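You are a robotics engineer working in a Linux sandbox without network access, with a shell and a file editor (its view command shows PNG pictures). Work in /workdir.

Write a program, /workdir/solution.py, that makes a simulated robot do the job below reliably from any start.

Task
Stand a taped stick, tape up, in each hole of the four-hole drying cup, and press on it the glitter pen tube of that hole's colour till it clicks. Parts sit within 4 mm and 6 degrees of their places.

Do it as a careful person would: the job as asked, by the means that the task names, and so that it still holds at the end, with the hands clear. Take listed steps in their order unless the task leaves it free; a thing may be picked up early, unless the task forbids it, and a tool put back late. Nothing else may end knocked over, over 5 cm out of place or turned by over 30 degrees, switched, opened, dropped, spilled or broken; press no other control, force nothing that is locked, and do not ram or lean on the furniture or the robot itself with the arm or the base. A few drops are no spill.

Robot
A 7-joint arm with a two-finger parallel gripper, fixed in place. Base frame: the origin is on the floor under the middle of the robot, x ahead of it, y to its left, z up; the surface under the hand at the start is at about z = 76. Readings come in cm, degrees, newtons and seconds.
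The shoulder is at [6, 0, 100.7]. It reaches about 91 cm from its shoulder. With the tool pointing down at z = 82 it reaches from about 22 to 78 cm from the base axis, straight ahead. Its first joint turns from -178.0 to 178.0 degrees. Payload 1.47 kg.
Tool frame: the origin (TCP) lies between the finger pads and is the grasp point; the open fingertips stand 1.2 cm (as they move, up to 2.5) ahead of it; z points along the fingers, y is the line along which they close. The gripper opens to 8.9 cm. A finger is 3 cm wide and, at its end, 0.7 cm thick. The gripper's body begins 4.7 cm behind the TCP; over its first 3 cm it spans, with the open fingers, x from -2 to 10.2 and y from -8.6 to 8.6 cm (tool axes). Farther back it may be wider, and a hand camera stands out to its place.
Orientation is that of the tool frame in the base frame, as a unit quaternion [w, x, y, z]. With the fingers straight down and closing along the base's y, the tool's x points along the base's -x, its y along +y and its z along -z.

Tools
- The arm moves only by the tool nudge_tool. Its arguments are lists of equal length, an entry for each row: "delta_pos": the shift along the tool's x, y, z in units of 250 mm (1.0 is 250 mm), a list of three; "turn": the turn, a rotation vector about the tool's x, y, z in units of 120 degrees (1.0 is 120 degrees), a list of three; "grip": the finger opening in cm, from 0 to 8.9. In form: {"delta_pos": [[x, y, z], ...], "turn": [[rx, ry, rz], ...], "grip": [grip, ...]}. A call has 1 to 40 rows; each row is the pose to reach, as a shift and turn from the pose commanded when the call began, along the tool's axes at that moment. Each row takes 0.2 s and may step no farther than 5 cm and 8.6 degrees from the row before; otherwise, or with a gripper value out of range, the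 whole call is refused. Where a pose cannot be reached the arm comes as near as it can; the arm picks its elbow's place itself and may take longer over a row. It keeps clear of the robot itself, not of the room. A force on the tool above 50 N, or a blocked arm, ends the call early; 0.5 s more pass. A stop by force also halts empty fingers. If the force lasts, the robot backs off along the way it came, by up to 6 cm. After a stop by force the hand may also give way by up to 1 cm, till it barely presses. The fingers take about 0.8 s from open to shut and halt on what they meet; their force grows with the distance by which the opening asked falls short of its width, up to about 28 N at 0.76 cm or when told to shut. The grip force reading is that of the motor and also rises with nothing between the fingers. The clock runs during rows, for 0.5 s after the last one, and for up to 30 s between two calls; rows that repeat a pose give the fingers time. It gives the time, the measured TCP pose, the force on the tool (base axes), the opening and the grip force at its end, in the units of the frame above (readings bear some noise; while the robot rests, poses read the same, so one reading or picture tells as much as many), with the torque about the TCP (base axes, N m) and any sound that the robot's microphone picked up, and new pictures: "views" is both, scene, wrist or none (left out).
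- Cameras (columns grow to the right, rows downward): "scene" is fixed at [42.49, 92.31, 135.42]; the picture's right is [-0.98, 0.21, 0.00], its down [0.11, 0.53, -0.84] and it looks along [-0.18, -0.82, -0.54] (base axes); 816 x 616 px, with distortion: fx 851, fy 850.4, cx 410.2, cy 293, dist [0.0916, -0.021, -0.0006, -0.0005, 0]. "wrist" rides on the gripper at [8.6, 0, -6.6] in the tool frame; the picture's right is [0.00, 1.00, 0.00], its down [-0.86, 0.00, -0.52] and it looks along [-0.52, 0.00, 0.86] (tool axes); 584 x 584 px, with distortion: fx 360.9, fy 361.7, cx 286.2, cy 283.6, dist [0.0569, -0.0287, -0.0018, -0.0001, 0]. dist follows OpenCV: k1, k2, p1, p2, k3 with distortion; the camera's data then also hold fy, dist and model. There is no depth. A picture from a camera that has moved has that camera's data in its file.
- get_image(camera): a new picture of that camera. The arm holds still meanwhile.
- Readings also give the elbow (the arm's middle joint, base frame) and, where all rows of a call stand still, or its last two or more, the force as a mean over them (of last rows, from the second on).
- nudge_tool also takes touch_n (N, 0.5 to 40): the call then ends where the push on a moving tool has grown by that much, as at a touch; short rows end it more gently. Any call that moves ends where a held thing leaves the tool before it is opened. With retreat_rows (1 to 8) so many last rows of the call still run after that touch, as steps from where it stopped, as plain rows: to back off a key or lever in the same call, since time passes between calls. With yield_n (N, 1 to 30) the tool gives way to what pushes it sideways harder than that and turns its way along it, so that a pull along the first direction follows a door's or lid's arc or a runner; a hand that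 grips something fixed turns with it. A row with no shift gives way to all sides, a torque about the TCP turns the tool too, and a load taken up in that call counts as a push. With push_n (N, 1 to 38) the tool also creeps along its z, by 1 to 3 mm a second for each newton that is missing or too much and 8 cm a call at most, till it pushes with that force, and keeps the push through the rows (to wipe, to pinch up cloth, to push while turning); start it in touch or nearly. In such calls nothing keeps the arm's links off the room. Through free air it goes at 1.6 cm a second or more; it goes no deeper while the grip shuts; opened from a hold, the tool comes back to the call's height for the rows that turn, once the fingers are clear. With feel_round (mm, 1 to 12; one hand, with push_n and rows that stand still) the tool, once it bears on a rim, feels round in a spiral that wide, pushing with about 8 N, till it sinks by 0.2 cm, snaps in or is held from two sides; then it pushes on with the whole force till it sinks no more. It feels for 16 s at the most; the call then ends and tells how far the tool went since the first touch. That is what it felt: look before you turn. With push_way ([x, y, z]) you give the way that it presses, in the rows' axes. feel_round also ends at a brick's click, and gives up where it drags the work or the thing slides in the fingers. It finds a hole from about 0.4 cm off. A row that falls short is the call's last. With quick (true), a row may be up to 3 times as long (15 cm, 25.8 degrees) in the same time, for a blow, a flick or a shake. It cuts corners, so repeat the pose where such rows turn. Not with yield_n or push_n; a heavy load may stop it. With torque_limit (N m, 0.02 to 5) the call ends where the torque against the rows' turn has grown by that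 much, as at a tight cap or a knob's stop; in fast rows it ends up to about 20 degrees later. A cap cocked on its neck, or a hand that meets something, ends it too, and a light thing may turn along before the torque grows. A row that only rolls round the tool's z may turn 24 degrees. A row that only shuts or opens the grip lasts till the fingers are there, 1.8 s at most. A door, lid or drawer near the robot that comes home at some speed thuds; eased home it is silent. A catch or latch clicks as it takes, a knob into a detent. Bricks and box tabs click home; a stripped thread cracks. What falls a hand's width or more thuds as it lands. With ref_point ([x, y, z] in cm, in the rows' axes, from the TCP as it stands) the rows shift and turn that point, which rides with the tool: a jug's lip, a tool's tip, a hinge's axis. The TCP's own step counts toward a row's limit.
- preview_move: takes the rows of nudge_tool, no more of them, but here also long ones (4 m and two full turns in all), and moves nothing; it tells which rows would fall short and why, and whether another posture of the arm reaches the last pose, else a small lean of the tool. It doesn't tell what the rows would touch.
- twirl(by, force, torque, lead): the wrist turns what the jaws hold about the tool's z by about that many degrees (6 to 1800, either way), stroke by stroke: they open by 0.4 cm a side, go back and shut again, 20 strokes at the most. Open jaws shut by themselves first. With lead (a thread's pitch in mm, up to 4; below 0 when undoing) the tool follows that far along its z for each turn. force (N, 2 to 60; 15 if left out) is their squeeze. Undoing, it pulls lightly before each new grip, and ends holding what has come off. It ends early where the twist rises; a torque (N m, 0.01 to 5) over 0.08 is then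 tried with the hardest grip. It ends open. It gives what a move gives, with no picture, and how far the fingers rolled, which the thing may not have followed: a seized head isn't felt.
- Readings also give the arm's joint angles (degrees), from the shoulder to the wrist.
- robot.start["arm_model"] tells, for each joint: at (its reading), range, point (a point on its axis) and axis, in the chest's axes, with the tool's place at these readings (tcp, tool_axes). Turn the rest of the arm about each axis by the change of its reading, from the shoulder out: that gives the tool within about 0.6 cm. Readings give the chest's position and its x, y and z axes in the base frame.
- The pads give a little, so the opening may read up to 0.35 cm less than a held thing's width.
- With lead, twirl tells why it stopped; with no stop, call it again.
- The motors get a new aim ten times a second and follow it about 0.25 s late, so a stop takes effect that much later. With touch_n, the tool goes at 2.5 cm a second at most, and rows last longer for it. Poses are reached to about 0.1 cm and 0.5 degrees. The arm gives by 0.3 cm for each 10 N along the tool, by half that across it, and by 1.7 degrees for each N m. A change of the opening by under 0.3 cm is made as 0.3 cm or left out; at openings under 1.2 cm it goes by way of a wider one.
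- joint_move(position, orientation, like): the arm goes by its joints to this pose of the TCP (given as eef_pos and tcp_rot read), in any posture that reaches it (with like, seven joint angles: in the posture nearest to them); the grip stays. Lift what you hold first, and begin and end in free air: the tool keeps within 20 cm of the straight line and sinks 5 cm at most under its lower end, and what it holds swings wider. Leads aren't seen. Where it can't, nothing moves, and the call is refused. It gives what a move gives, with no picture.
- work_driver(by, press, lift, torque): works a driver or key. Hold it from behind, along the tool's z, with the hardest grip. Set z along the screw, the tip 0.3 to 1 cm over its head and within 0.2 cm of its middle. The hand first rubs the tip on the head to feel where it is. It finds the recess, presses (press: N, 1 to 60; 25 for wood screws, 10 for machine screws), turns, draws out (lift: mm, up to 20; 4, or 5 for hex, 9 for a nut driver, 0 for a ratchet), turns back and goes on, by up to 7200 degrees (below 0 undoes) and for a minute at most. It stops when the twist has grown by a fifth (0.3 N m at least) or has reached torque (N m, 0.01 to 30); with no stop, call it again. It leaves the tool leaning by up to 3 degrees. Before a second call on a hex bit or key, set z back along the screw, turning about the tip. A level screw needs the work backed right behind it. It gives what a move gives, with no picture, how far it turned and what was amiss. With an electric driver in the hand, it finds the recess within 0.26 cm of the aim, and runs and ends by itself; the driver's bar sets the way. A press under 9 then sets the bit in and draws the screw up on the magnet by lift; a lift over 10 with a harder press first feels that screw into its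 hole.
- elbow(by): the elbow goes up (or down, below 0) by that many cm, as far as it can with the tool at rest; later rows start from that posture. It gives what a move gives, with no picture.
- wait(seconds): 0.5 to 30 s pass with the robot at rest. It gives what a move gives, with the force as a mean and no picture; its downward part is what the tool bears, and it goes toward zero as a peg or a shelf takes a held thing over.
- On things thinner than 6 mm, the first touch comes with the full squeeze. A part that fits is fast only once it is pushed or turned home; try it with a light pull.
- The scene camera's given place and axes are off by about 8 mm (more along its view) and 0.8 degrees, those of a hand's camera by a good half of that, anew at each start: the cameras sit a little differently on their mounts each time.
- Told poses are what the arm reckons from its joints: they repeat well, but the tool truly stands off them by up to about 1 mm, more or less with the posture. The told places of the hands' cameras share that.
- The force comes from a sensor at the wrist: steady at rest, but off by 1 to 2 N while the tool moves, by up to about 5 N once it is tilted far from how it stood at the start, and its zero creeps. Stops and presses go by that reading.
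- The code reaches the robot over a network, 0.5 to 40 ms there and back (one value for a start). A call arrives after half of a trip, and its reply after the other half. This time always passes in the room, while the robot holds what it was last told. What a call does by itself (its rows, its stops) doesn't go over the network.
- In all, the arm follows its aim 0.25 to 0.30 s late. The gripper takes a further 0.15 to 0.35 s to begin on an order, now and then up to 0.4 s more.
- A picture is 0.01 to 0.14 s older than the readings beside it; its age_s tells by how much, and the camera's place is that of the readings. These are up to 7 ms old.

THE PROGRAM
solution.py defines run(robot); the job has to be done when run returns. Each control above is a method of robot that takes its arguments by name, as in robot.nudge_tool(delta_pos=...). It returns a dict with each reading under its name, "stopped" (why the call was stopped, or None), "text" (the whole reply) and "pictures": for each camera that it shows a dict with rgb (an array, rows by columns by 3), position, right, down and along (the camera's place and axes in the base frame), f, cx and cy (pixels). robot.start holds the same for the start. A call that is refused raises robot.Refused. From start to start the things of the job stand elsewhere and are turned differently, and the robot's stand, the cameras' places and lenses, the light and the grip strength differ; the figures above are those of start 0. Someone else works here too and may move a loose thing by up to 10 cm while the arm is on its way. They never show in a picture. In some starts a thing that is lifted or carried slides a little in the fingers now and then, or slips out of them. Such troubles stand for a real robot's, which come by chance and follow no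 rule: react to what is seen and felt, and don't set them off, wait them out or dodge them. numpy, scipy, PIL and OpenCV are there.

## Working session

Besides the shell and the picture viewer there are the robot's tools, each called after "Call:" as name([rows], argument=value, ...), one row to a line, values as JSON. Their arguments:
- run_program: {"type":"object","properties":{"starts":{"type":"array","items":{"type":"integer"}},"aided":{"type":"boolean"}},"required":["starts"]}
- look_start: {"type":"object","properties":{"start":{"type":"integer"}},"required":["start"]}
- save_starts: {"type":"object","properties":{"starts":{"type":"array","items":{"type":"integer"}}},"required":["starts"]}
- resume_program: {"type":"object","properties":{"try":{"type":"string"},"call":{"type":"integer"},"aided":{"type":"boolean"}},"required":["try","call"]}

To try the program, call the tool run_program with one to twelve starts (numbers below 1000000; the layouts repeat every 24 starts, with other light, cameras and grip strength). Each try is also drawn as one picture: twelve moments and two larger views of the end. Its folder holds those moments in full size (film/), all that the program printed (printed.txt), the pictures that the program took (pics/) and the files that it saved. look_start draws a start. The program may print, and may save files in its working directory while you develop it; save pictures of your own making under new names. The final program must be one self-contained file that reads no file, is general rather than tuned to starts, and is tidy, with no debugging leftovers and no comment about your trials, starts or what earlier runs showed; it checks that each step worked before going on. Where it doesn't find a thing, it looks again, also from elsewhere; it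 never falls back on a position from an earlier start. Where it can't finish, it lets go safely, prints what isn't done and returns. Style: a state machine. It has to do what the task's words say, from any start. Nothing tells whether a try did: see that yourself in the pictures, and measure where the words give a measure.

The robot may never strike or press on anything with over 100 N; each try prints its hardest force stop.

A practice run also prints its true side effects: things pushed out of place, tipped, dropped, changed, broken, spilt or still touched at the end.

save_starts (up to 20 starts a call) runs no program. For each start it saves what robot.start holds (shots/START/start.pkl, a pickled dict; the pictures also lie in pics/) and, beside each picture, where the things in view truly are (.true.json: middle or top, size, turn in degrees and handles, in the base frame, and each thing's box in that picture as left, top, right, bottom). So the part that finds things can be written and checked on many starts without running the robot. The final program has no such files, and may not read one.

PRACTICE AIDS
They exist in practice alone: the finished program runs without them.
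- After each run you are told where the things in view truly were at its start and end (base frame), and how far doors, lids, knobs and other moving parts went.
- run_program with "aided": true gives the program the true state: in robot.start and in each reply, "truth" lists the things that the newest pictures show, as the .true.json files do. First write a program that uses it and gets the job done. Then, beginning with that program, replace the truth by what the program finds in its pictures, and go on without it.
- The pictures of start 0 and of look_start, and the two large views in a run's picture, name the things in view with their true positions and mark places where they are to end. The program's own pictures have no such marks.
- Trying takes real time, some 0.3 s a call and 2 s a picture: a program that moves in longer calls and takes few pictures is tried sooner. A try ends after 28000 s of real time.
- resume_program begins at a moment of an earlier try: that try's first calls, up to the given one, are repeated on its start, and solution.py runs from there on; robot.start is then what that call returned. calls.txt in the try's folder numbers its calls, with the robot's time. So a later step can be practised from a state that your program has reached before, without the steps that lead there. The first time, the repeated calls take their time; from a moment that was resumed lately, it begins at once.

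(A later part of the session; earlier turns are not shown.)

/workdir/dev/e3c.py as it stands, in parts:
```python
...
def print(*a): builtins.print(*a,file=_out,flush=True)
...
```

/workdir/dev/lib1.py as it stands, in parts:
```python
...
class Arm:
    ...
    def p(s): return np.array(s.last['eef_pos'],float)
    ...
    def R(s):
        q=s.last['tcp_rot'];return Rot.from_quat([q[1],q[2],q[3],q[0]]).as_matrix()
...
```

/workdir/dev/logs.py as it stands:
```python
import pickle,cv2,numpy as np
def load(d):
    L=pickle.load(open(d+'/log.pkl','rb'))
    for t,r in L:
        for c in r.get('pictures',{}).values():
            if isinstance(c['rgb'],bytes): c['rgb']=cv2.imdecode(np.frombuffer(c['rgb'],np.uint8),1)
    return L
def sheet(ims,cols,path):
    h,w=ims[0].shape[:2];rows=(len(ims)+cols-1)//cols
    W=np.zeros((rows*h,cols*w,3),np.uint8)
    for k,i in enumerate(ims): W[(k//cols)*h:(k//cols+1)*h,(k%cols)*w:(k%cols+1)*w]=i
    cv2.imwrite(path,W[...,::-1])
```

View /workdir/tmp/s1.png

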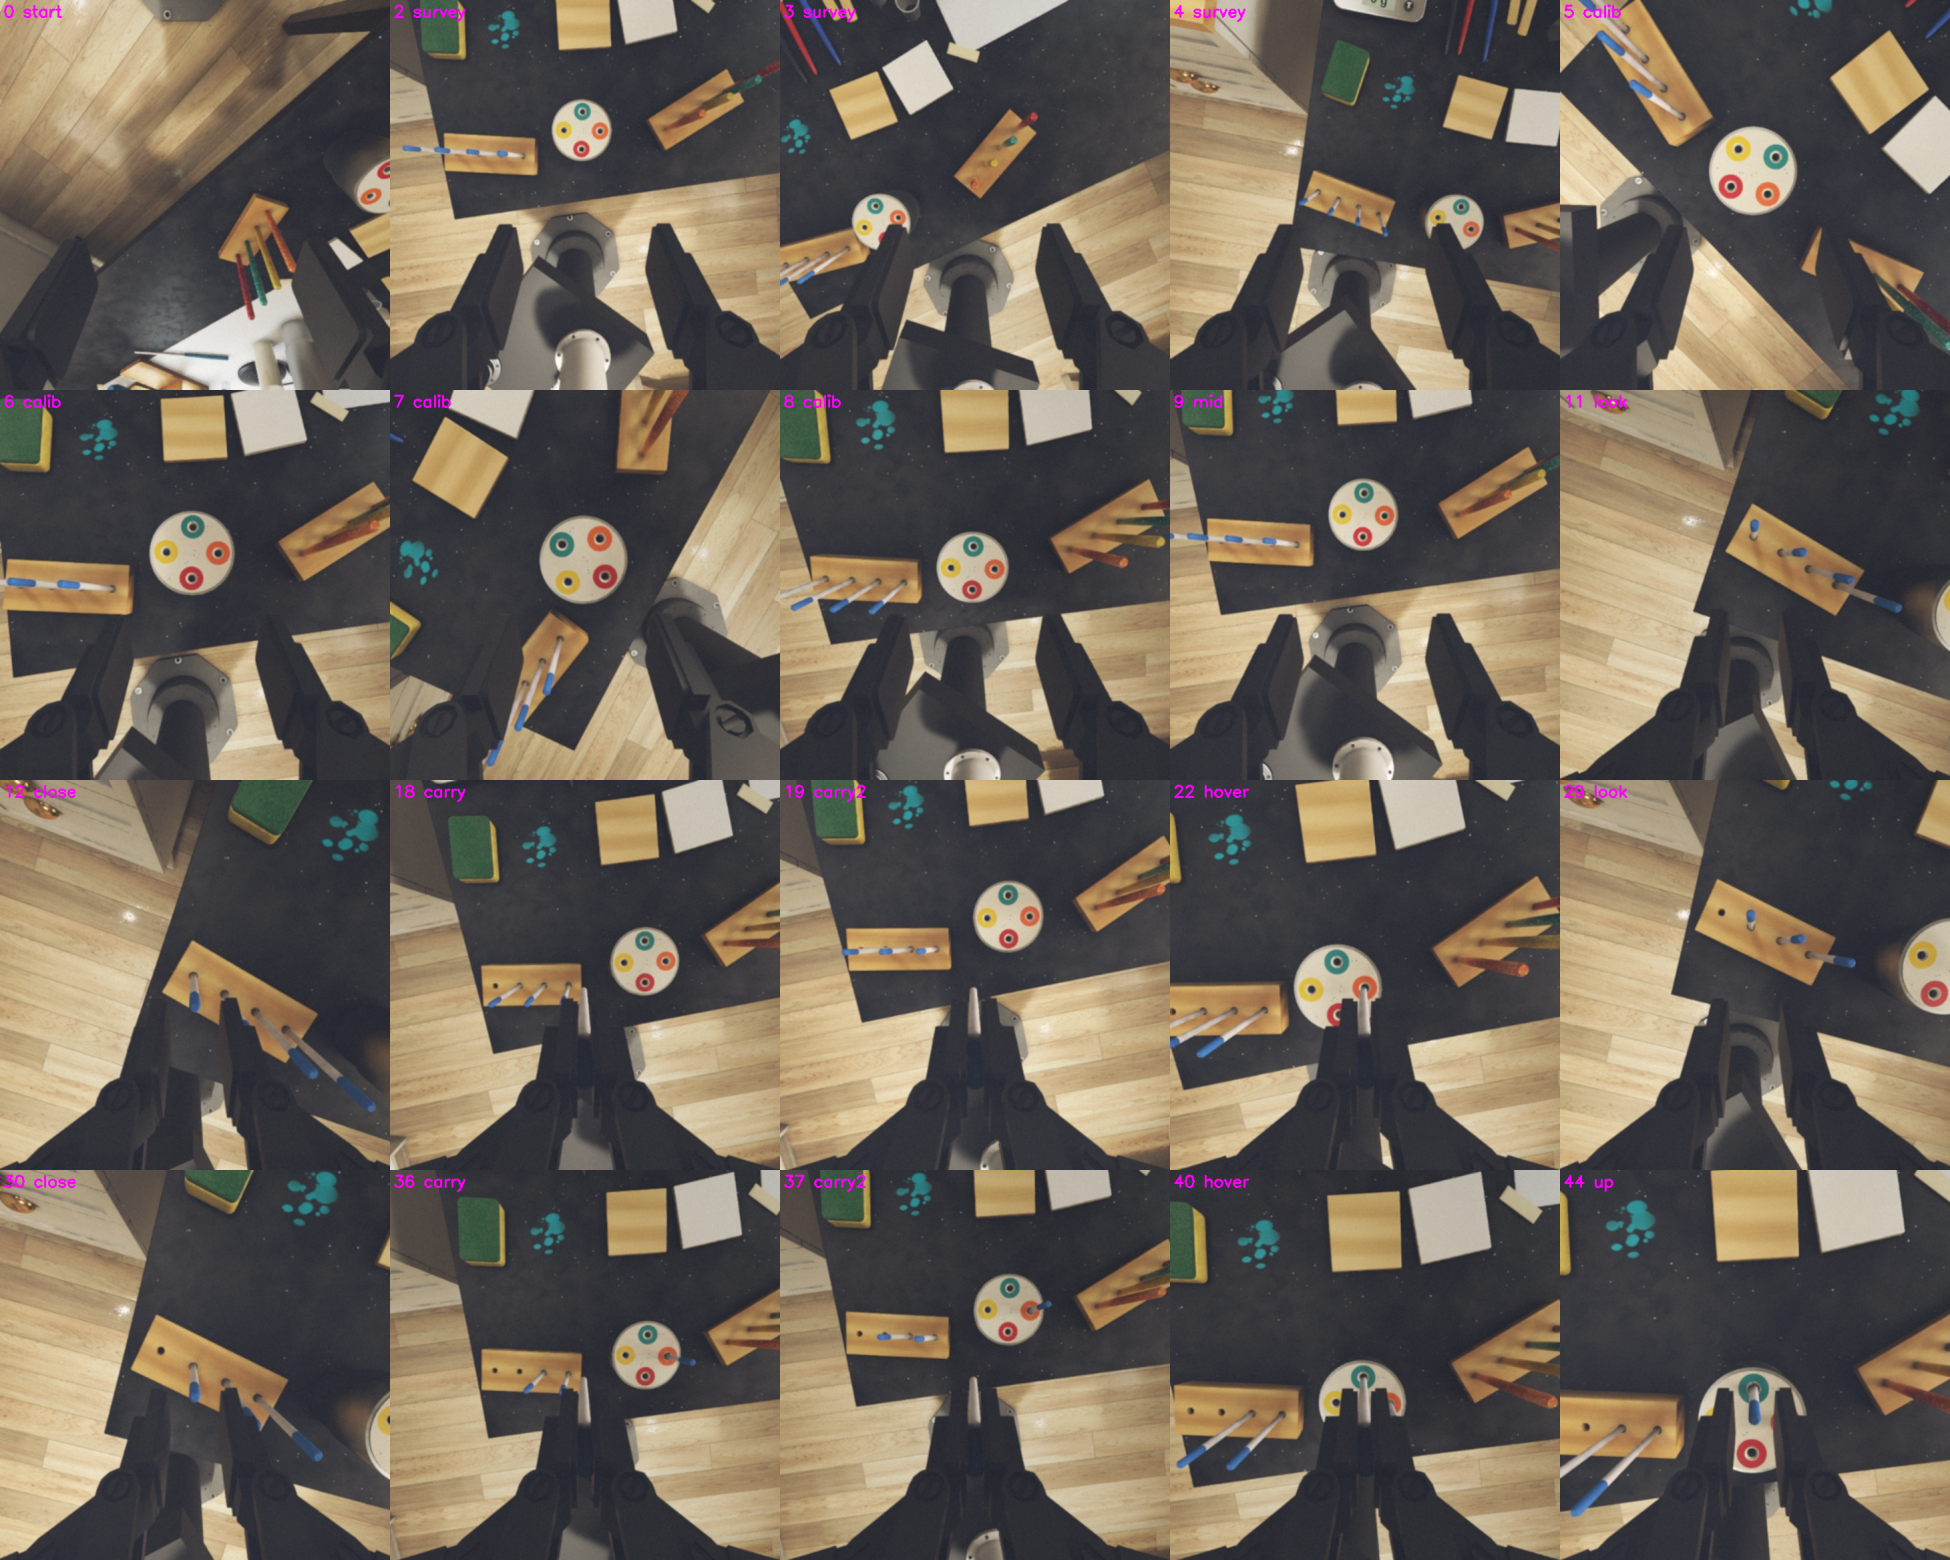

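View /workdir/tmp/s2.png

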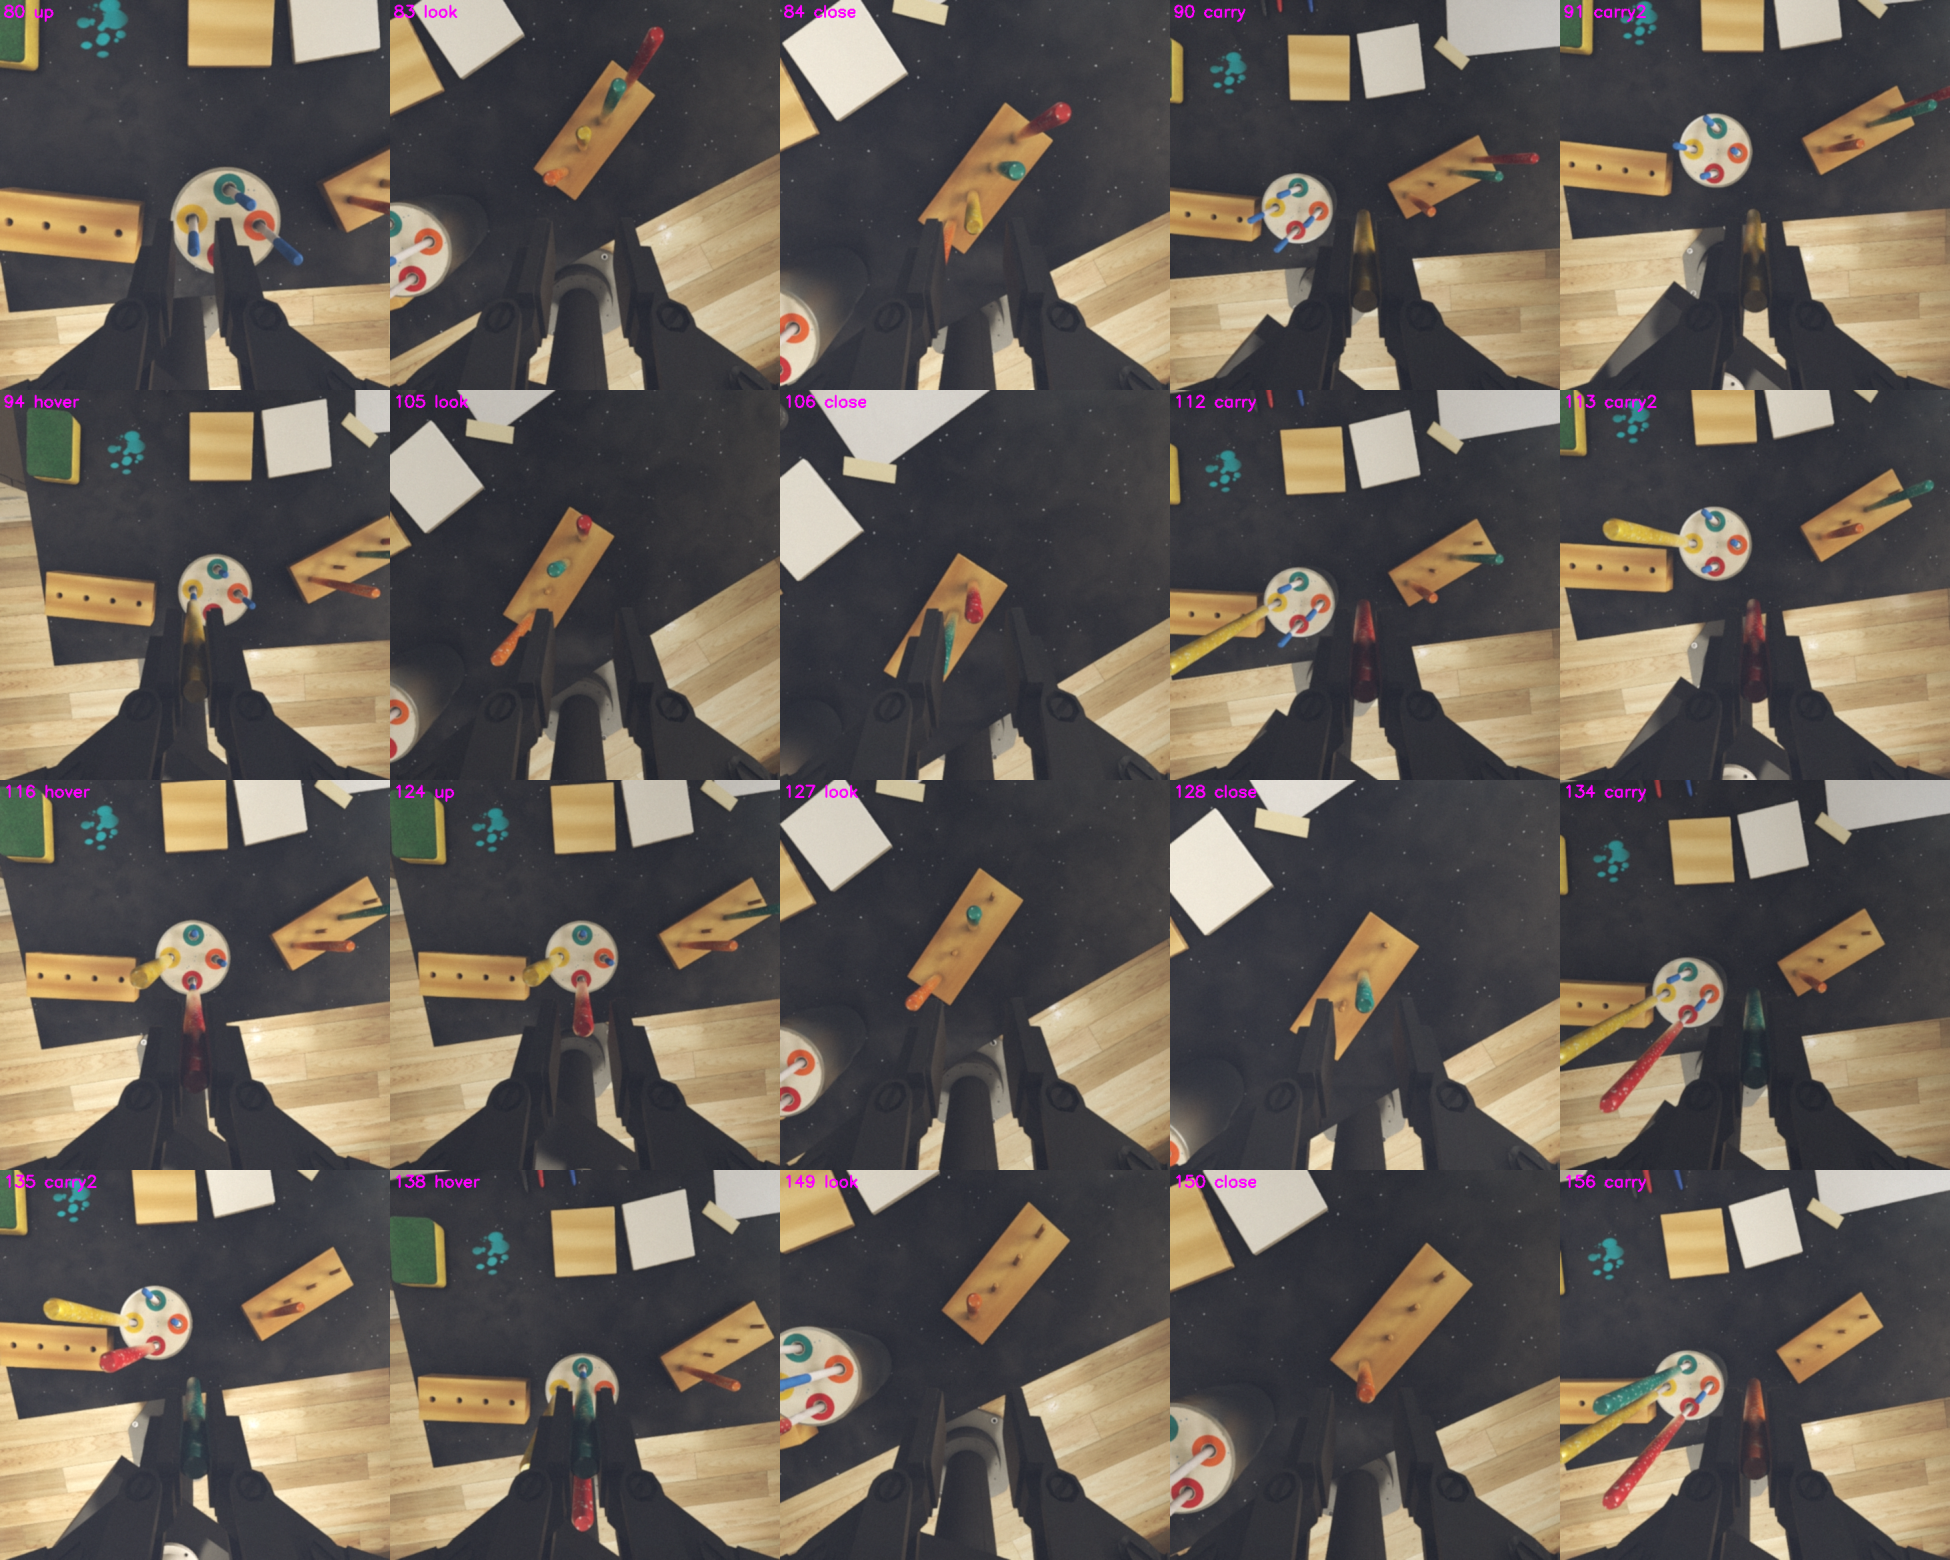

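```bash
cd /workdir; cat > dev/v0.py <<'E'
import numpy as np, cv2
from scipy.spatial.transform import Rotation as Rot
from scipy.optimize import least_squares, linear_sum_assignment
UP=np.array([0,0,1.])
TABLE=76.; LID=87.2
def heading(az):
    a=np.radians(az);return np.stack([np.cos(a),np.sin(a),np.zeros_like(a)],-1)
class View:
    mount=np.zeros(6)
    def __init__(s,pic,hand=True):
        s.rgb=pic['rgb'].astype(np.float32)
        s.p0=np.array(pic['position'],float)
        s.R0=Rot.from_matrix(np.column_stack([pic['right'],pic['down'],pic['along']])).as_matrix()
        s.K=np.array([[pic['f'],0,pic['cx']],[0,pic.get('fy',pic['f']),pic['cy']],[0,0,1.]])
        s.dist=np.array(pic.get('dist',np.zeros(5)),float);s.hand=hand
        s.rows=328 if hand else s.rgb.shape[0]-2
        s.set_mount(np.zeros(6))
    def set_mount(s,m):
        s.p=s.p0+s.R0@m[:3];s.R=s.R0@Rot.from_rotvec(np.radians(m[3:])).as_matrix()
    def project(s,P):
        c=(np.asarray(P,float)-s.p)@s.R
        z=np.maximum(c[...,2],1e-3);x=np.clip(c[...,0]/z,-1.4,1.4);y=np.clip(c[...,1]/z,-1.4,1.4)
        k1,k2,p1,p2,k3=s.dist;r=x*x+y*y;g=1+r*(k1+r*(k2+r*k3))
        u=x*g+2*p1*x*y+p2*(r+2*x*x);v=y*g+p1*(r+2*y*y)+2*p2*x*y
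        return np.stack([s.K[0,0]*u+s.K[0,2],s.K[1,1]*v+s.K[1,2]],-1)
    def rays(s,uv):
        uv=np.asarray(uv,float)
        xy=cv2.undistortPoints(uv.reshape(-1,1,2),s.K,s.dist).reshape(uv.shape)
        return np.concatenate([xy,np.ones_like(xy[...,:1])],-1)@s.R.T
    def on_plane(s,uv,z):
        d=s.rays(uv);return s.p+d*((z-s.p[2])/d[...,2:])
    def inside(s,uv,rows=None):
        return (uv[...,0]>1)&(uv[...,0]<s.rgb.shape[1]-2)&(uv[...,1]>1)&(uv[...,1]<(rows or s.rows))
def sample(img,uv):
    m=uv.astype(np.float32);sh=m.shape[:-1];m=m.reshape(-1,2);n=len(m)
    w=1024;m=np.concatenate([m,np.zeros((-n%w,2),np.float32)]).reshape(-1,w,2)
    out=cv2.remap(img,m,None,cv2.INTER_LINEAR,borderMode=cv2.BORDER_REPLICATE)
    return out.reshape((-1,)+img.shape[2:])[:n].reshape(sh+img.shape[2:])
def grid(centre,half,step,z):
    a=np.arange(-half,half+step/2,step)
    X,Y=np.meshgrid(centre[0]+a,centre[1]+a,indexing='ij')
    return np.stack([X,Y,np.full_like(X,z)],-1)
CUP_R,HOLE_R,RING_R=4.7,2.85,1.3
def holes(cup): return np.array([cup[0],cup[1],LID])+HOLE_R*heading(cup[2]+90.*np.arange(4))
def find_cup(v,centre,half,step=.25):
    G=grid(centre,half,step,LID);uv=v.project(G);ok=v.inside(uv,v.rgb.shape[0]-2)
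    W=sample(v.rgb.min(2),uv)*ok+~ok*np.percentile(v.rgb.min(2),10)
    T=grid((0,0),5.5,step,LID);n=len(T)//2;best=(0,None)
    for yaw in range(0,90,10):
        t=(np.hypot(T[...,0],T[...,1])<CUP_R).astype(np.float32)
        for h in holes((0,0,yaw)): t[np.linalg.norm(T-h,axis=-1)<RING_R]=-1
        S=cv2.matchTemplate(W.astype(np.float32),cv2.GaussianBlur(t,(0,0),.7),cv2.TM_CCOEFF_NORMED)
        i,j=np.unravel_index(S.argmax(),S.shape)
        if S[i,j]>best[0]: best=(S[i,j],np.array([*G[i+n,j+n,:2],yaw]))
    return best
def ring_edges(v,cup,reach=.45):
    """pixels on the outer edges of the rings"""
    ang=heading(np.arange(0,360,7.5));d=np.arange(-reach-.1,reach+.101,.025)
    P=holes(cup)[:,None,None]+ang[None,:,None]*(RING_R+d)[None,None,:,None]
    uv=v.project(P);prof=sample(v.rgb,uv)
    w=prof.min(-1);g=w[...,8:]-w[...,:-8]
    k=np.clip(g.argmax(-1),1,g.shape[-1]-2)
    take=lambda a,k:np.take_along_axis(a,k[...,None],-1)[...,0]
    peak=take(g,k);wt=np.maximum(g-.5*peak[...,None],0)*(np.abs(np.arange(g.shape[-1])-k[...,None])<8)
    at=(wt*d[4:-4]).sum(-1)/np.maximum(wt.sum(-1),1e-6)
    ok=v.inside(uv).all(-1)&(peak>.5*np.maximum(np.percentile(peak,75,axis=1,keepdims=True),25))
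    E=holes(cup)[:,None]+ang[None]*(RING_R+at)[...,None]
    return np.nonzero(ok)[0],v.project(E[ok])
def ring_misfit(v,edges,cup,grow=0,dz=0):
    k,uv=edges
    return np.linalg.norm((v.on_plane(uv,LID+dz)-holes(cup)[k])[:,:2],axis=1)-RING_R-grow
def fit_cup(v,cup):
    for reach in (.45,.25):
        e=ring_edges(v,cup,reach)
        if len(e[0])<20: return None
        k=e[0];Q=v.on_plane(e[1],LID)
        r=least_squares(lambda c:np.linalg.norm((Q-holes(c)[k])[:,:2],axis=1)-RING_R,cup,loss='cauchy',f_scale=.04,x_scale=[1,1,20]);cup=r.x
    return cup,e,(np.abs(r.fun)<.1).sum()/192
def calibrate(views,cups):
    E=[ring_edges(v,c,.25) for v,c in zip(views,cups)]
    def f(x):
        out=[]
        for v,e in zip(views,E):
            v.set_mount(x[:6]);out.append(ring_misfit(v,e,x[6:9],x[9],x[10]))
        return np.concatenate(out+[x[:3]*.1,x[3:6]*.1,x[10:]*DZ])
    r=least_squares(f,np.r_[np.zeros(6),cups[0],0,0],loss='soft_l1',f_scale=.05,x_scale=[1]*8+[20,1,1])
    return r.x,np.median(np.abs(r.fun))
DZ=2.
E
cat > dev/data.py <<'E'
import sys,glob,pickle,os,numpy as np
sys.path.insert(0,'/workdir/dev')
from logs import load,sheet
RUNS=['runs/006_start4','runs/006_start20']+['runs/008_start%d'%k for k in (1,36,37,38,39,40,42,43,45,46,47)]
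def things(r,name): return [t for t in r['truth'] if t['name']==name]
E
cat > /tmp/a.py <<'E'
import sys;sys.path.insert(0,'dev')
from data import *
from v0 import *
import time
np.set_printoptions(precision=2,suppress=True,linewidth=200)
M={}
for d in RUNS:
    L=load(d);V=[];C=[];s=''
    tc=[things(r,'four-hole drying cup') for t,r in L if things(r,'four-hole drying cup')][0][0]
    for i,(t,r) in enumerate(L[:10]):
        if t not in('survey','calib','mid'): continue
        v=View(r['pictures']['wrist']);t0=time.time()
        sc,c=find_cup(v,v.p,40)
        f=fit_cup(v,c)
        s+=' %.2f/%.2f'%(sc,f[2] if f else 0)
        if f and f[2]>.6:
            c=f[0]
            if C: c[2]-=90*np.round((c[2]-C[0][2])/90)
            V.append(v);C.append(c)
    t0=time.time();x,res=calibrate(V,C);M[d]=x
    print(d[5:],s,'\n   ',x[:6],'err',x[6:8]-tc['centre'][:2],round((x[8]-tc['yaw'])%90-45,1),x[9:],'res %.3f'%res,'%.1fs'%(time.time()-t0),'raw',C[0][:2]-tc['centre'][:2])
pickle.dump(M,open('tmp/mounts.pkl','wb'))
for k in range(24):
    r=pickle.load(open(f'shots/{k}/start.pkl','rb'));v=View(r['pictures']['scene'],False)
    import json
    tc=[t for f in glob.glob(f'shots/{k}/pics/*.true.json') for t in json.load(open(f))['things'] if 'drying cup' in t['name']][0]
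    sc,c=find_cup(v,(6,0),85,.35)
    print(k,'%.2f'%sc,c[:2]-tc['centre'][:2],end=' | ')
E
python /tmp/a.py
```

```text
006_start4  0.70/1.00 0.71/1.00 0.66/1.00 0.68/1.00 0.64/1.00 0.65/1.00 0.68/1.00 0.70/1.00 
    [ 0.04  0.22 -0.63 -0.18  0.28  0.76] err [-0.03 -0.03] 0.1 [0.02 0.04] res 0.039 0.1s raw [-0.02  0.2 ]
006_start20  0.69/0.67 0.69/0.69 0.67/0.66 0.67/0.65 0.67/0.59 0.68/0.61 0.69/0.68 0.68/0.65 
    [ 0.15 -0.01  0.65 -0.76 -0.02 -0.47] err [ 0.08 -0.04] -0.4 [0.02 0.01] res 0.032 0.1s raw [0.47 0.52]
008_start1  0.68/0.97 0.58/0.39 0.56/0.40 0.68/0.77 0.67/0.76 0.69/0.79 0.69/0.86 0.67/0.84 
    [-0.24  0.23  0.99  0.06  0.08  0.43] err [-0.   -0.03] 0.1 [-0.02 -0.06] res 0.022 0.1s raw [0.37 0.08]
008_start36  0.69/1.00 0.69/1.00 0.67/1.00 0.66/1.00 0.66/1.00 0.67/1.00 0.68/1.00 0.67/1.00 
    [-0.4  -0.12 -0.42 -0.16  0.11 -0.05] err [-0.02 -0.06] 0.1 [0.01 0.01] res 0.030 0.1s raw [ 0.17 -0.37]
008_start37  0.68/1.00 0.70/1.00 0.68/1.00 0.67/1.00 0.67/1.00 0.69/1.00 0.69/1.00 0.69/1.00 
    [ 0.07 -0.14 -0.41 -0.08  0.23 -0.41] err [-0.05  0.03] 0.2 [ 0.02 -0.01] res 0.029 0.1s raw [-0.29  0.05]
008_start38  0.68/1.00 0.70/0.97 0.68/1.00 0.69/1.00 0.67/1.00 0.65/1.00 0.69/1.00 0.66/0.99 
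    [ 0.04  0.08 -0.08 -0.12  0.28 -0.04] err [ 0.03 -0.03] 0.1 [0.03 0.09] res 0.030 0.1s raw [-0.    0.24]
008_start39  0.72/1.00 0.71/1.00 0.68/1.00 0.69/0.96 0.68/1.00 0.71/1.00 0.70/1.00 0.71/1.00 
    [ 0.03 -0.81 -0.75 -0.1   0.04  0.01] err [ 0.08 -0.07] -0.3 [0.03 0.14] res 0.040 0.1s raw [-0.71 -0.53]
008_start40  0.72/0.68 0.71/0.74 0.71/0.65 0.73/0.62 0.72/0.64 0.70/0.59 0.71/0.61 0.72/0.67 
    [-0.1  -0.75  0.54  0.08 -0.26 -0.06] err [ 0.07 -0.07] -0.5 [ 0.03 -0.01] res 0.030 0.1s raw [-0.29 -0.73]
008_start42  0.72/0.84 0.70/0.77 0.72/0.86 0.72/0.68 0.71/0.68 0.73/0.66 0.71/0.72 0.70/0.72 
    [ 0.49  0.04  0.42 -0.01  0.19 -0.32] err [-0.09  0.08] 0.4 [0.02 0.02] res 0.037 0.0s raw [-0.42  0.54]
008_start43  0.71/0.98 0.71/0.97 0.69/0.91 0.69/0.83 0.70/0.82 0.71/0.74 0.70/0.82 0.71/0.97 
    [ 0.17  0.01  0.21  0.12 -0.18 -0.13] err [ 0.01 -0.05] 0.1 [0.03 0.04] res 0.033 0.0s raw [-0.   -0.06]
008_start45  0.69/1.00 0.70/0.99 0.70/1.00 0.70/1.00 0.69/1.00 0.70/1.00 0.70/1.00 0.68/1.00 
    [ 0.16  0.27 -0.19  0.63 -0.2  -0.1 ] err [ 0.1  -0.16] 0.4 [0.01 0.03] res 0.032 0.1s raw [-0.05 -0.34]
008_start46  0.71/0.69 0.72/0.66 0.73/0.65 0.70/0.51 0.69/0.53 0.70/0.55 0.70/0.61 0.70/0.60 
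    [-2.42  0.66  1.86  0.04  0.92 -2.15] err [-1.68  1.45] 1.9 [-0.01 -0.45] res 0.024 0.1s raw [0.46 0.32]
008_start47  0.71/1.00 0.72/1.00 0.72/0.74 0.71/0.74 0.71/0.71 0.71/0.72 0.72/0.89 0.71/0.87 
    [ 0.28 -0.01  0.38 -0.45 -0.7   0.05] err [-0.   -0.05] 0.1 [ 0.01 -0.02] res 0.034 0.1s raw [0.4  0.05]
0 0.66 [-0.6   0.15] | 1 0.64 [ 1.7 -0.6] | 2 0.64 [-1.75  1.1 ] | 3 0.63 [-1.85  2.05] | 4 0.70 [1.6  1.55] | 5 0.67 [ 0.95 -0.05] | 6 0.66 [-0.15  1.45] | 7 0.67 [ 0.25 -0.45] | 8 0.68 [-0.4 -0. ] | 9 0.70 [-2.1 -0. ] | 10 0.68 [-3.2  -1.35] | 11 0.63 [-1.3  -0.35] | 12 0.73 [-0.7   0.75] | 13 0.70 [ 0.2  -0.35] | 14 0.68 [-0.15 -2.4 ] | 15 0.69 [-0.6 -0. ] | 16 0.59 [0.55 1.3 ] | 17 0.70 [0.25 0.65] | 18 0.68 [-1.55  0.9 ] | 19 0.70 [0.1 0.5] | 20 0.68 [0.6  0.35] | 21 0.68 [ 0.3 -1.6] | 22 0.67 [0.6 1.2] | 23 0.70 [0.4  1.05] | 
```

```bash
cd /workdir; cat > /tmp/a.py <<'E'
import sys;sys.path.insert(0,'dev')
from data import *
from v0 import *
ims=[]
for d in (RUNS[0],RUNS[1],RUNS[2],RUNS[7],RUNS[11]):
    L=load(d)
    r=L[6][1];v=View(r['pictures']['wrist']);sc,c=find_cup(v,v.p,40);c0=c;c,e,q=fit_cup(v,c)
    G=grid(c,5.5,.03,LID);im=sample(v.rgb,v.project(G)).astype(np.uint8)
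    Q=(v.on_plane(e[1],LID)[:,:2]-G[0,0,:2])/.03
    im2=np.repeat(im.min(2)[...,None],3,2).copy()
    for p in Q: cv2.circle(im2,(int(p[1]),int(p[0])),1,(255,0,255),-1)
    ims+=[im,im2];print(c0,c,q)
sheet(ims[::2]+ims[1::2],5,'tmp/a.png')
E
python /tmp/a.py
```

```text
[57.95 40.17 60.  ] [58.01933102 40.07436109 61.8822605 ] 1.0
[47.26 50.67 60.  ] [47.33062188 50.50638524 56.11701271] 0.59375
[45.76 29.8  40.  ] [45.660625   29.72978844 35.40859218] 0.7552083333333334
[55.48 39.05 40.  ] [55.52691348 38.98843728 37.53156504] 0.640625
[60.66 40.88 20.  ] [60.74073084 40.70935661 18.58889478] 0.5260416666666666
```

View /workdir/tmp/a.png

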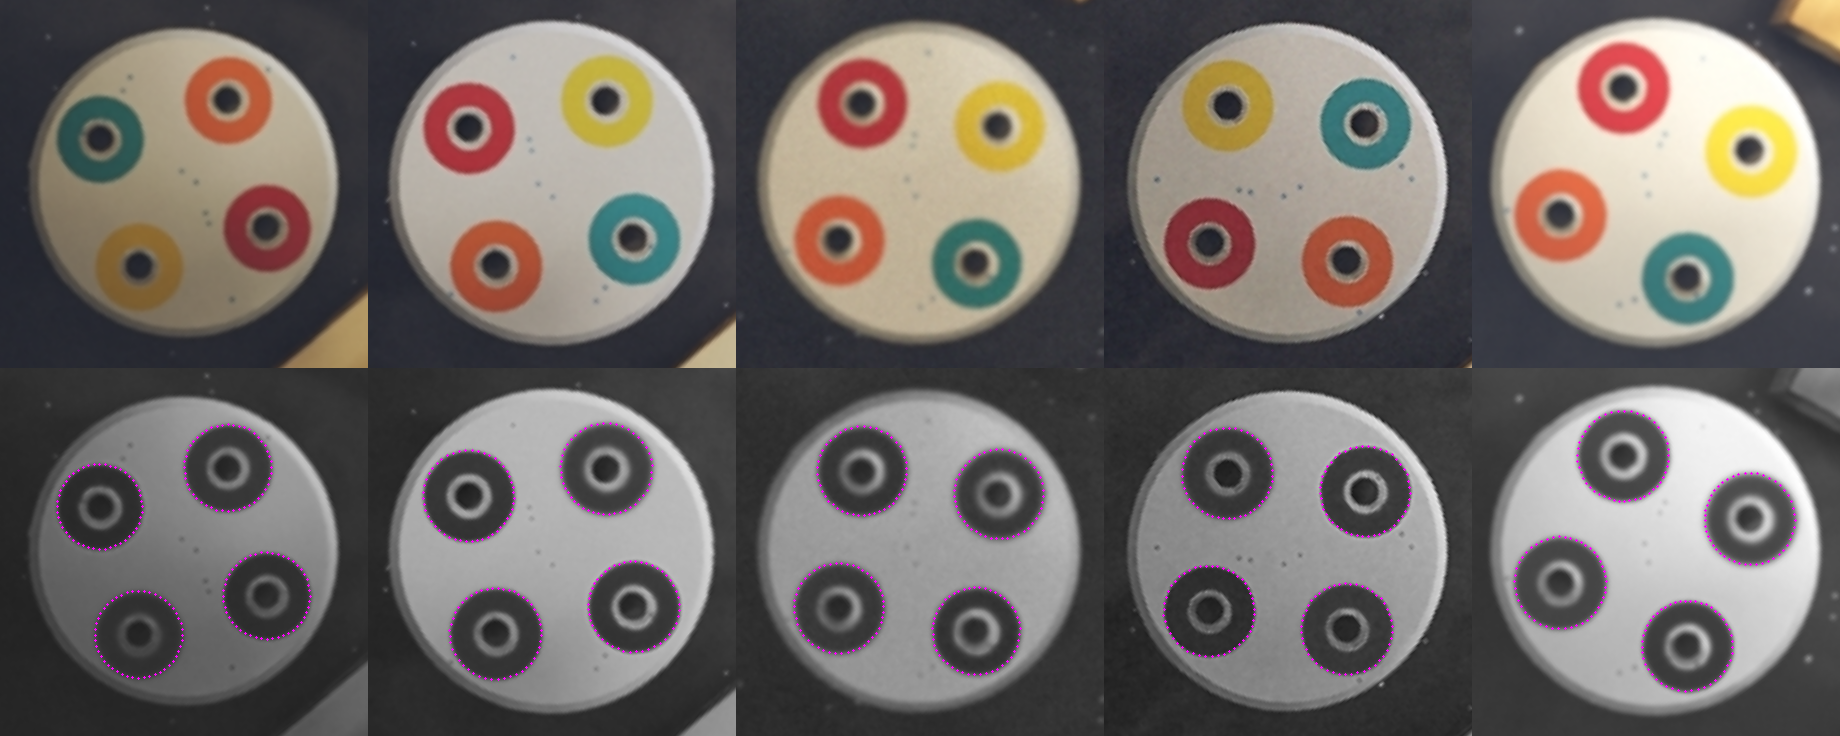

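```bash
cd /workdir; python - <<'E'
s=open('dev/v0.py').read()
a=s.index('def ring_misfit');
s=s[:a]+'''
def holes(cup,z=LID):
    return np.array([cup[0],cup[1],z])+(cup[3] if len(cup)>3 else HOLE_R)*heading(cup[2]+90.*np.arange(4))
def ring_misfit(v,edges,cup,grow=0,dz=0):
    k,uv=edges
    return np.linalg.norm((v.on_plane(uv,LID+dz)-holes(cup)[k])[:,:2],axis=1)-RING_R-grow
def fit_cup(v,cup):
    cup=np.r_[cup[:3],HOLE_R,0]
    for reach in (.45,.3,.2):
        e=ring_edges(v,cup,reach)
        if len(e[0])<20: return None
        k=e[0];Q=v.on_plane(e[1],LID)
        r=least_squares(lambda c:np.linalg.norm((Q-holes(c)[k])[:,:2],axis=1)-RING_R-c[4],cup,loss='cauchy',f_scale=.04,x_scale=[1,1,20,1,1]);cup=r.x
    return cup,e,(np.abs(r.fun)<.1).sum()/192
def calibrate(views,fits,free=False):
    def f(x):
        out=[]
        for v,(c,e,q) in zip(views,fits):
            v.set_mount(x[:6]);out.append(ring_misfit(v,e,np.r_[x[6:9],HOLE_R+x[11]],x[9],x[10]))
        return np.concatenate(out+[x[:3]*.05,x[3:6]*.05,x[10:11]*DZ,x[11:]*DR])
    r=least_squares(f,np.r_[np.zeros(6),fits[0][0][:3],0,0,0],loss='soft_l1',f_scale=.05,x_scale=[1]*8+[20,1,1,1])
    return r.x,np.median(np.abs(r.fun))
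DZ=2.;DR=.01
'''
open('dev/v0.py','w').write(s)
E
cat > /tmp/a.py <<'E'
import sys;sys.path.insert(0,'dev')
from data import *
from v0 import *
import v0
import time
np.set_printoptions(precision=3,suppress=True,linewidth=200)
M={}
for d in RUNS:
    L=load(d);V=[];C=[];s=''
    tc=[things(r,'four-hole drying cup') for t,r in L if things(r,'four-hole drying cup')][0][0]
    for i,(t,r) in enumerate(L[:10]):
        if t not in('survey','calib','mid'): continue
        v=View(r['pictures']['wrist']);t0=time.time()
        sc,c=find_cup(v,v.p,40)
        if C: c[2]-=90*np.round((c[2]-C[0][0][2])/90)
        f=fit_cup(v,c)
        s+=' %.2f'%(f[2] if f else 0)
        if f and f[2]>.8: V.append(v);C.append(f)
    print(d[5:],s)
    for v0.DZ in (2,.01):
      x,res=calibrate(V,C)
      if v0.DZ==2: M[d]=x
      print('   ',x[:6],'err',x[6:8]-tc['centre'][:2],round((x[8]-tc['yaw'])%90-45,1),x[9:],'res %.3f'%res)
pickle.dump(M,open('tmp/mounts.pkl','wb'))
E
python /tmp/a.py
```

```text
006_start4  1.00 1.00 1.00 1.00 1.00 1.00 1.00 1.00
    [ 0.033  0.174 -0.745 -0.257  0.288  0.771] err [-0.026 -0.022] 0.1 [0.024 0.064 0.054] res 0.020
    [ 0.033  0.173 -0.778 -0.265  0.288  0.771] err [-0.027 -0.022] 0.1 [0.024 0.095 0.054] res 0.021
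006_start20  1.00 1.00 1.00 1.00 1.00 1.00 1.00 1.00
    [ 0.17  -0.041  0.531 -0.824 -0.054 -0.483] err [ 0.082 -0.027] -0.4 [0.027 0.041 0.058] res 0.009
    [ 0.17  -0.042  0.505 -0.829 -0.054 -0.483] err [ 0.082 -0.028] -0.4 [0.027 0.066 0.058] res 0.009
008_start1  1.00 0.39 0.39 1.00 1.00 1.00 1.00 1.00
    [-0.246  0.202  0.854 -0.019  0.089  0.422] err [-0.005 -0.028] 0.1 [-0.01  -0.029  0.013] res 0.022
    [-0.246  0.214  0.93   0.021  0.088  0.422] err [-0.005 -0.028] 0.1 [-0.012 -0.068  0.009] res 0.022
008_start36  1.00 1.00 1.00 1.00 1.00 1.00 1.00 1.00
    [-0.405 -0.126 -0.517 -0.175  0.12  -0.041] err [-0.012 -0.049] 0.1 [0.018 0.016 0.052] res 0.013
    [-0.405 -0.127 -0.533 -0.179  0.12  -0.041] err [-0.012 -0.05 ] 0.1 [0.018 0.032 0.052] res 0.013
008_start37  1.00 1.00 1.00 1.00 1.00 1.00 1.00 1.00
    [ 0.068 -0.168 -0.517 -0.134  0.232 -0.408] err [-0.039  0.043] 0.2 [0.025 0.004 0.052] res 0.011
    [ 0.068 -0.169 -0.522 -0.135  0.232 -0.408] err [-0.039  0.043] 0.2 [0.025 0.008 0.052] res 0.011
008_start38  1.00 1.00 1.00 1.00 1.00 1.00 1.00 1.00
    [ 0.045  0.07  -0.187 -0.127  0.277 -0.043] err [ 0.04  -0.026] 0.1 [0.034 0.107 0.053] res 0.012
    [ 0.045  0.069 -0.215 -0.133  0.277 -0.043] err [ 0.04  -0.026] 0.1 [0.034 0.134 0.053] res 0.013
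008_start39  1.00 1.00 1.00 0.96 1.00 1.00 1.00 1.00
    [ 0.033 -0.827 -0.883 -0.118  0.031  0.008] err [ 0.101 -0.064] -0.3 [0.03  0.148 0.069] res 0.026
    [ 0.033 -0.828 -0.918 -0.127  0.03   0.008] err [ 0.1   -0.064] -0.3 [0.03  0.183 0.069] res 0.026
008_start40  1.00 1.00 1.00 1.00 1.00 1.00 1.00 1.00
    [-0.137 -0.811  0.437 -0.043 -0.244 -0.079] err [ 0.055 -0.054] -0.5 [0.036 0.023 0.052] res 0.010
    [-0.137 -0.812  0.418 -0.047 -0.244 -0.079] err [ 0.055 -0.055] -0.5 [0.036 0.042 0.053] res 0.010
008_start42  1.00 1.00 1.00 1.00 1.00 1.00 1.00 1.00
    [ 0.488  0.002  0.293 -0.076  0.189 -0.32 ] err [-0.078  0.088] 0.3 [0.027 0.049 0.061] res 0.013
    [ 0.488  0.001  0.264 -0.083  0.189 -0.32 ] err [-0.078  0.088] 0.3 [0.027 0.078 0.061] res 0.013
008_start43  1.00 1.00 1.00 1.00 1.00 1.00 1.00 1.00
    [ 0.175  0.012  0.096  0.116 -0.177 -0.125] err [ 0.02  -0.043] 0.1 [0.03  0.057 0.057] res 0.015
    [ 0.175  0.012  0.069  0.11  -0.177 -0.125] err [ 0.02  -0.043] 0.1 [0.03  0.083 0.057] res 0.015
008_start45  1.00 1.00 1.00 1.00 1.00 1.00 1.00 1.00
    [ 0.163  0.245 -0.334  0.572 -0.203 -0.1  ] err [ 0.106 -0.152] 0.4 [0.016 0.076 0.058] res 0.010
    [ 0.164  0.245 -0.362  0.566 -0.203 -0.1  ] err [ 0.106 -0.152] 0.4 [0.016 0.102 0.058] res 0.009
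008_start46  1.00 1.00 1.00 1.00 1.00 1.00 1.00 1.00
    [-0.114  0.205  1.075 -0.033  0.125 -0.605] err [-0.007  0.109] 0.2 [ 0.01  -0.046  0.051] res 0.015
    [-0.114  0.206  1.109 -0.026  0.125 -0.605] err [-0.007  0.109] 0.2 [ 0.01  -0.079  0.051] res 0.015
008_start47  1.00 1.00 1.00 1.00 1.00 1.00 1.00 1.00
    [ 0.281 -0.038  0.275 -0.506 -0.708  0.052] err [ 0.009 -0.041] 0.1 [ 0.014 -0.01   0.06 ] res 0.015
    [ 0.281 -0.038  0.287 -0.504 -0.708  0.052] err [ 0.009 -0.041] 0.1 [ 0.014 -0.022  0.06 ] res 0.015
```

```bash
cd /workdir; sed -i 's/CUP_R,HOLE_R,RING_R=4.7,2.85,1.3/CUP_R,HOLE_R,RING_R=4.7,2.9,1.32/' dev/v0.py; cat >> dev/data.py <<'E'
def azim(p): return np.degrees(np.arctan2(p[1],p[0]-6))
E
cat > /tmp/a.py <<'E'
import sys;sys.path.insert(0,'dev')
from data import *
from v0 import *
np.set_printoptions(precision=0,suppress=True,linewidth=220)
M=pickle.load(open('tmp/mounts.pkl','rb'))
def hs(c):
    a=c[...,0]-(c[...,1]+c[...,2])/2;b=(c[...,1]-c[...,2])*.866
    return '%4.0f/%3.0f/%3.0f'%(np.degrees(np.arctan2(b,a)),np.hypot(a,b),c.max())
for d in RUNS:
    L=load(d);x=M[d]
    def view(i):
        v=View(L[i][1]['pictures']['wrist']);v.set_mount(x[:6]);return v
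    v=view(6);cup=x[6:9]
    W=np.median(sample(v.rgb,v.project(np.array([*cup[:2],LID])+heading(np.arange(0,360,20.)))),0)
    B=np.percentile(v.rgb.reshape(-1,3),.5,axis=0)
    tb=np.median(v.rgb[:328].reshape(-1,3),0)
    wb=lambda c:(c-B)/(W-B)*100
    R=[np.median(sample(v.rgb,v.project(h+heading(np.arange(0,360,20.)))),0) for h in holes(cup)]
    R=sorted([hs(wb(c)) for c in R],key=lambda s:float(s.split('/')[0]))
    i=[i for i,(t,r) in enumerate(L) if t=='look'][4];v=view(i)
    tu=sorted([np.array(t['centre']) for t in things(L[i][1],'glitter pen tube')],key=lambda p:-azim(p))
    if len(tu)<4: continue
    tu=[tu[k] for k in (2,3,0,1)]
    top=[hs(wb(np.median(sample(v.rgb,v.project(p+7*UP+.3*heading(np.arange(0,360,20.)))),0))) for p in tu]
    pb=things(L[i][1],'peg block')[0]
    wood=hs(wb(np.median(sample(v.rgb,v.project(np.array([*pb['centre'][:2],77.8])+2.5*heading(np.arange(0,360,20.)))),0)))
    v=view(2)
    side=[hs(wb(np.median(sample(v.rgb,v.project(p+np.linspace(2,6,20)[:,None]*UP)),0))) for p in tu]
    st=things(L[2][1],'taped stick')[0]
    blue=hs(wb(np.median(sample(v.rgb,v.project(st['centre']+np.linspace(6,8,20)[:,None]*UP)),0)))
    print(d[9:],'W',W,'B',B,'table',hs(wb(tb)),'wood',wood,'blue',blue,'\n   ring',*R,'\n   top ',*top,'\n   side',*side)
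E
python /tmp/a.py
```

```text
start4 W [158. 147. 121.] B [34. 36. 42.] table -129/  3/ 16 wood   27/ 20/ 37 blue -136/ 60/ 77 
   ring -173/ 39/ 49   -4/ 64/ 77   16/ 95/123   42/ 61/ 77 
   top  -176/ 20/ 28   -4/ 49/ 61   11/ 34/ 48   42/ 31/ 47 
   side  175/ 10/ 15   -7/ 20/ 25   13/ 27/ 34   37/ 24/ 33
start20 W [188. 182. 175.] B [33. 35. 42.] table   29/  2/ 19 wood   34/ 47/ 83 blue -139/ 53/ 75 
   ring -176/ 50/ 65   -1/ 75/ 89   15/ 72/ 88   55/ 86/105 
   top   176/ 19/ 30   -3/ 37/ 50   19/ 66/ 91   43/ 39/ 57 
   side  168/ 15/ 25   -1/ 29/ 37   18/ 48/ 64   40/ 41/ 57
start1 W [197. 184. 158.] B [39. 41. 47.] table -114/  1/ 13 wood   33/ 47/ 77 blue -140/ 84/121 
   ring -179/ 41/ 49   -2/ 75/ 85   14/ 80/ 98   54/ 95/110 
   top   148/ 22/ 56   -3/ 18/ 29   21/ 67/ 91   51/ 69/ 90 
   side  165/ 15/ 25   -1/ 29/ 39   17/ 32/ 44   42/ 30/ 41
start36 W [208. 208. 210.] B [34. 37. 46.] table   40/  2/ 25 wood   40/ 40/ 68 blue -156/ 58/107 
   ring -175/ 58/ 74   -1/ 70/ 96   30/ 70/101   56/ 83/100 
   top  -178/ 49/ 72   -0/ 55/ 73   34/ 57/ 86   56/ 59/ 89 
   side  167/ 20/ 36   -1/ 32/ 46   20/ 41/ 57   42/ 35/ 51
start37 W [212. 210. 205.] B [37. 40. 49.] table   27/  3/ 22 wood   34/ 49/ 73 blue -145/ 68/104 
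   ring -179/ 47/ 61    0/ 79/ 96   20/ 77/ 97   57/ 78/103 
   top   173/ 33/ 45    0/ 63/ 76   21/ 65/ 80   49/ 61/ 73 
   side  156/ 19/ 35    0/ 50/ 63   17/ 47/ 59   37/ 47/ 62
start38 W [157. 152. 144.] B [29. 32. 38.] table -156/  1/ 25 wood   33/ 38/ 69 blue -138/ 83/114 
   ring -174/ 46/ 61   -3/ 62/ 76   17/ 86/116   44/ 64/ 81 
   top  -179/ 35/ 52   -3/ 55/ 78   14/ 53/ 78   47/ 52/ 78 
   side  174/ 23/ 35   -3/ 39/ 51   14/ 35/ 51   40/ 32/ 52
start39 W [168. 162. 152.] B [35. 37. 45.] table   90/  1/ 25 wood   32/ 34/ 58 blue -138/ 67/ 92 
   ring -174/ 60/ 75   -2/ 62/ 72   19/ 91/118   45/ 72/ 86 
   top   177/ 31/ 43   -1/ 58/ 72   16/ 53/ 72   48/ 51/ 68 
   side  169/ 16/ 26   -3/ 26/ 34   22/ 40/ 56   44/ 35/ 50
start40 W [171. 162. 152.] B [33. 34. 36.] table -128/  4/ 23 wood   44/ 67/116 blue -139/ 79/107 
   ring -173/ 54/ 75   -6/ 57/ 70   12/ 74/ 99   49/ 81/103 
   top   175/ 64/ 88   -2/ 91/114   20/ 80/116   53/ 90/126 
   side  165/ 16/ 32  -12/ 24/ 38   10/ 29/ 48   28/ 36/ 60
start42 W [189. 194. 197.] B [32. 36. 46.] table   48/  3/ 24 wood   34/ 39/ 65 blue -140/ 53/ 69 
   ring -176/ 51/ 72   -1/ 73/ 90   18/ 73/ 93   56/ 82/105 
   top   175/ 26/ 38   -1/ 45/ 58   18/ 62/ 82   46/ 46/ 63 
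   side  161/ 12/ 17    1/ 21/ 23   18/ 32/ 38   39/ 26/ 32
start43 W [210. 216. 218.] B [39. 43. 52.] table -137/  1/ 14 wood   43/ 44/ 77 blue -144/ 70/ 98 
   ring -175/ 50/ 60   -2/ 78/ 94   25/ 79/103   53/ 82/ 96 
   top  -177/ 46/ 59   -1/ 53/ 66   24/ 62/ 81   53/ 62/ 81 
   side  164/ 16/ 23   -1/ 32/ 36   19/ 41/ 49   40/ 33/ 40
start45 W [195. 196. 191.] B [36. 39. 48.] table -142/  1/ 20 wood   29/ 27/ 43 blue -138/ 40/ 49 
   ring -175/ 47/ 59   -2/ 72/ 91   21/ 77/107   49/ 71/ 83 
   top   175/ 13/ 20   -2/ 24/ 32   16/ 31/ 41   44/ 25/ 34 
   side  166/ 12/ 19    2/ 21/ 25   20/ 32/ 41   40/ 26/ 33
start46 W [236. 228. 210.] B [46. 49. 58.] table  -38/  0/ 16 wood   32/ 38/ 59 blue -142/ 73/102 
   ring -176/ 37/ 46   -1/ 81/ 95   15/ 74/ 90   56/ 95/110 
   top   175/ 26/ 36   -0/ 46/ 55   23/ 65/ 85   49/ 50/ 65 
   side  165/ 21/ 39    1/ 39/ 49   21/ 46/ 63   45/ 43/ 59
start47 W [206. 204. 197.] B [36. 38. 46.] table -171/  0/ 15 wood   40/ 48/ 82 blue -150/ 69/105 
   ring -175/ 59/ 73   -1/ 71/ 80   19/ 78/ 96   55/ 89/103 
   top   176/ 38/ 51   -1/ 57/ 69   27/ 66/ 92   54/ 65/ 88 
   side  160/ 16/ 25   -0/ 26/ 31   21/ 39/ 54   42/ 35/ 47
```

```bash
cd /workdir; cat > /tmp/a.py <<'E'
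import sys;sys.path.insert(0,'dev')
from data import *
import cv2
ims=[]
for d in (RUNS[0],RUNS[3],RUNS[10]):
    L=load(d)
    P=[(t,r['pictures']['wrist']['rgb']) for t,r in L if t in('carry','carry2','hover') and .9<r['width']<1.5]
    for t,im in (P+[('x',P[0][1]*0)]*12)[:12]:
        c=im[280:480,250:324].astype(np.float32);c=np.clip((c-28)/200,0,1)**.6*255
        ims.append(cv2.resize(c.astype(np.uint8),None,fx=2.2,fy=2.2,interpolation=cv2.INTER_CUBIC))
sheet(ims,12,'tmp/a.png')
E
python /tmp/a.py
```

```text
(no output)
```

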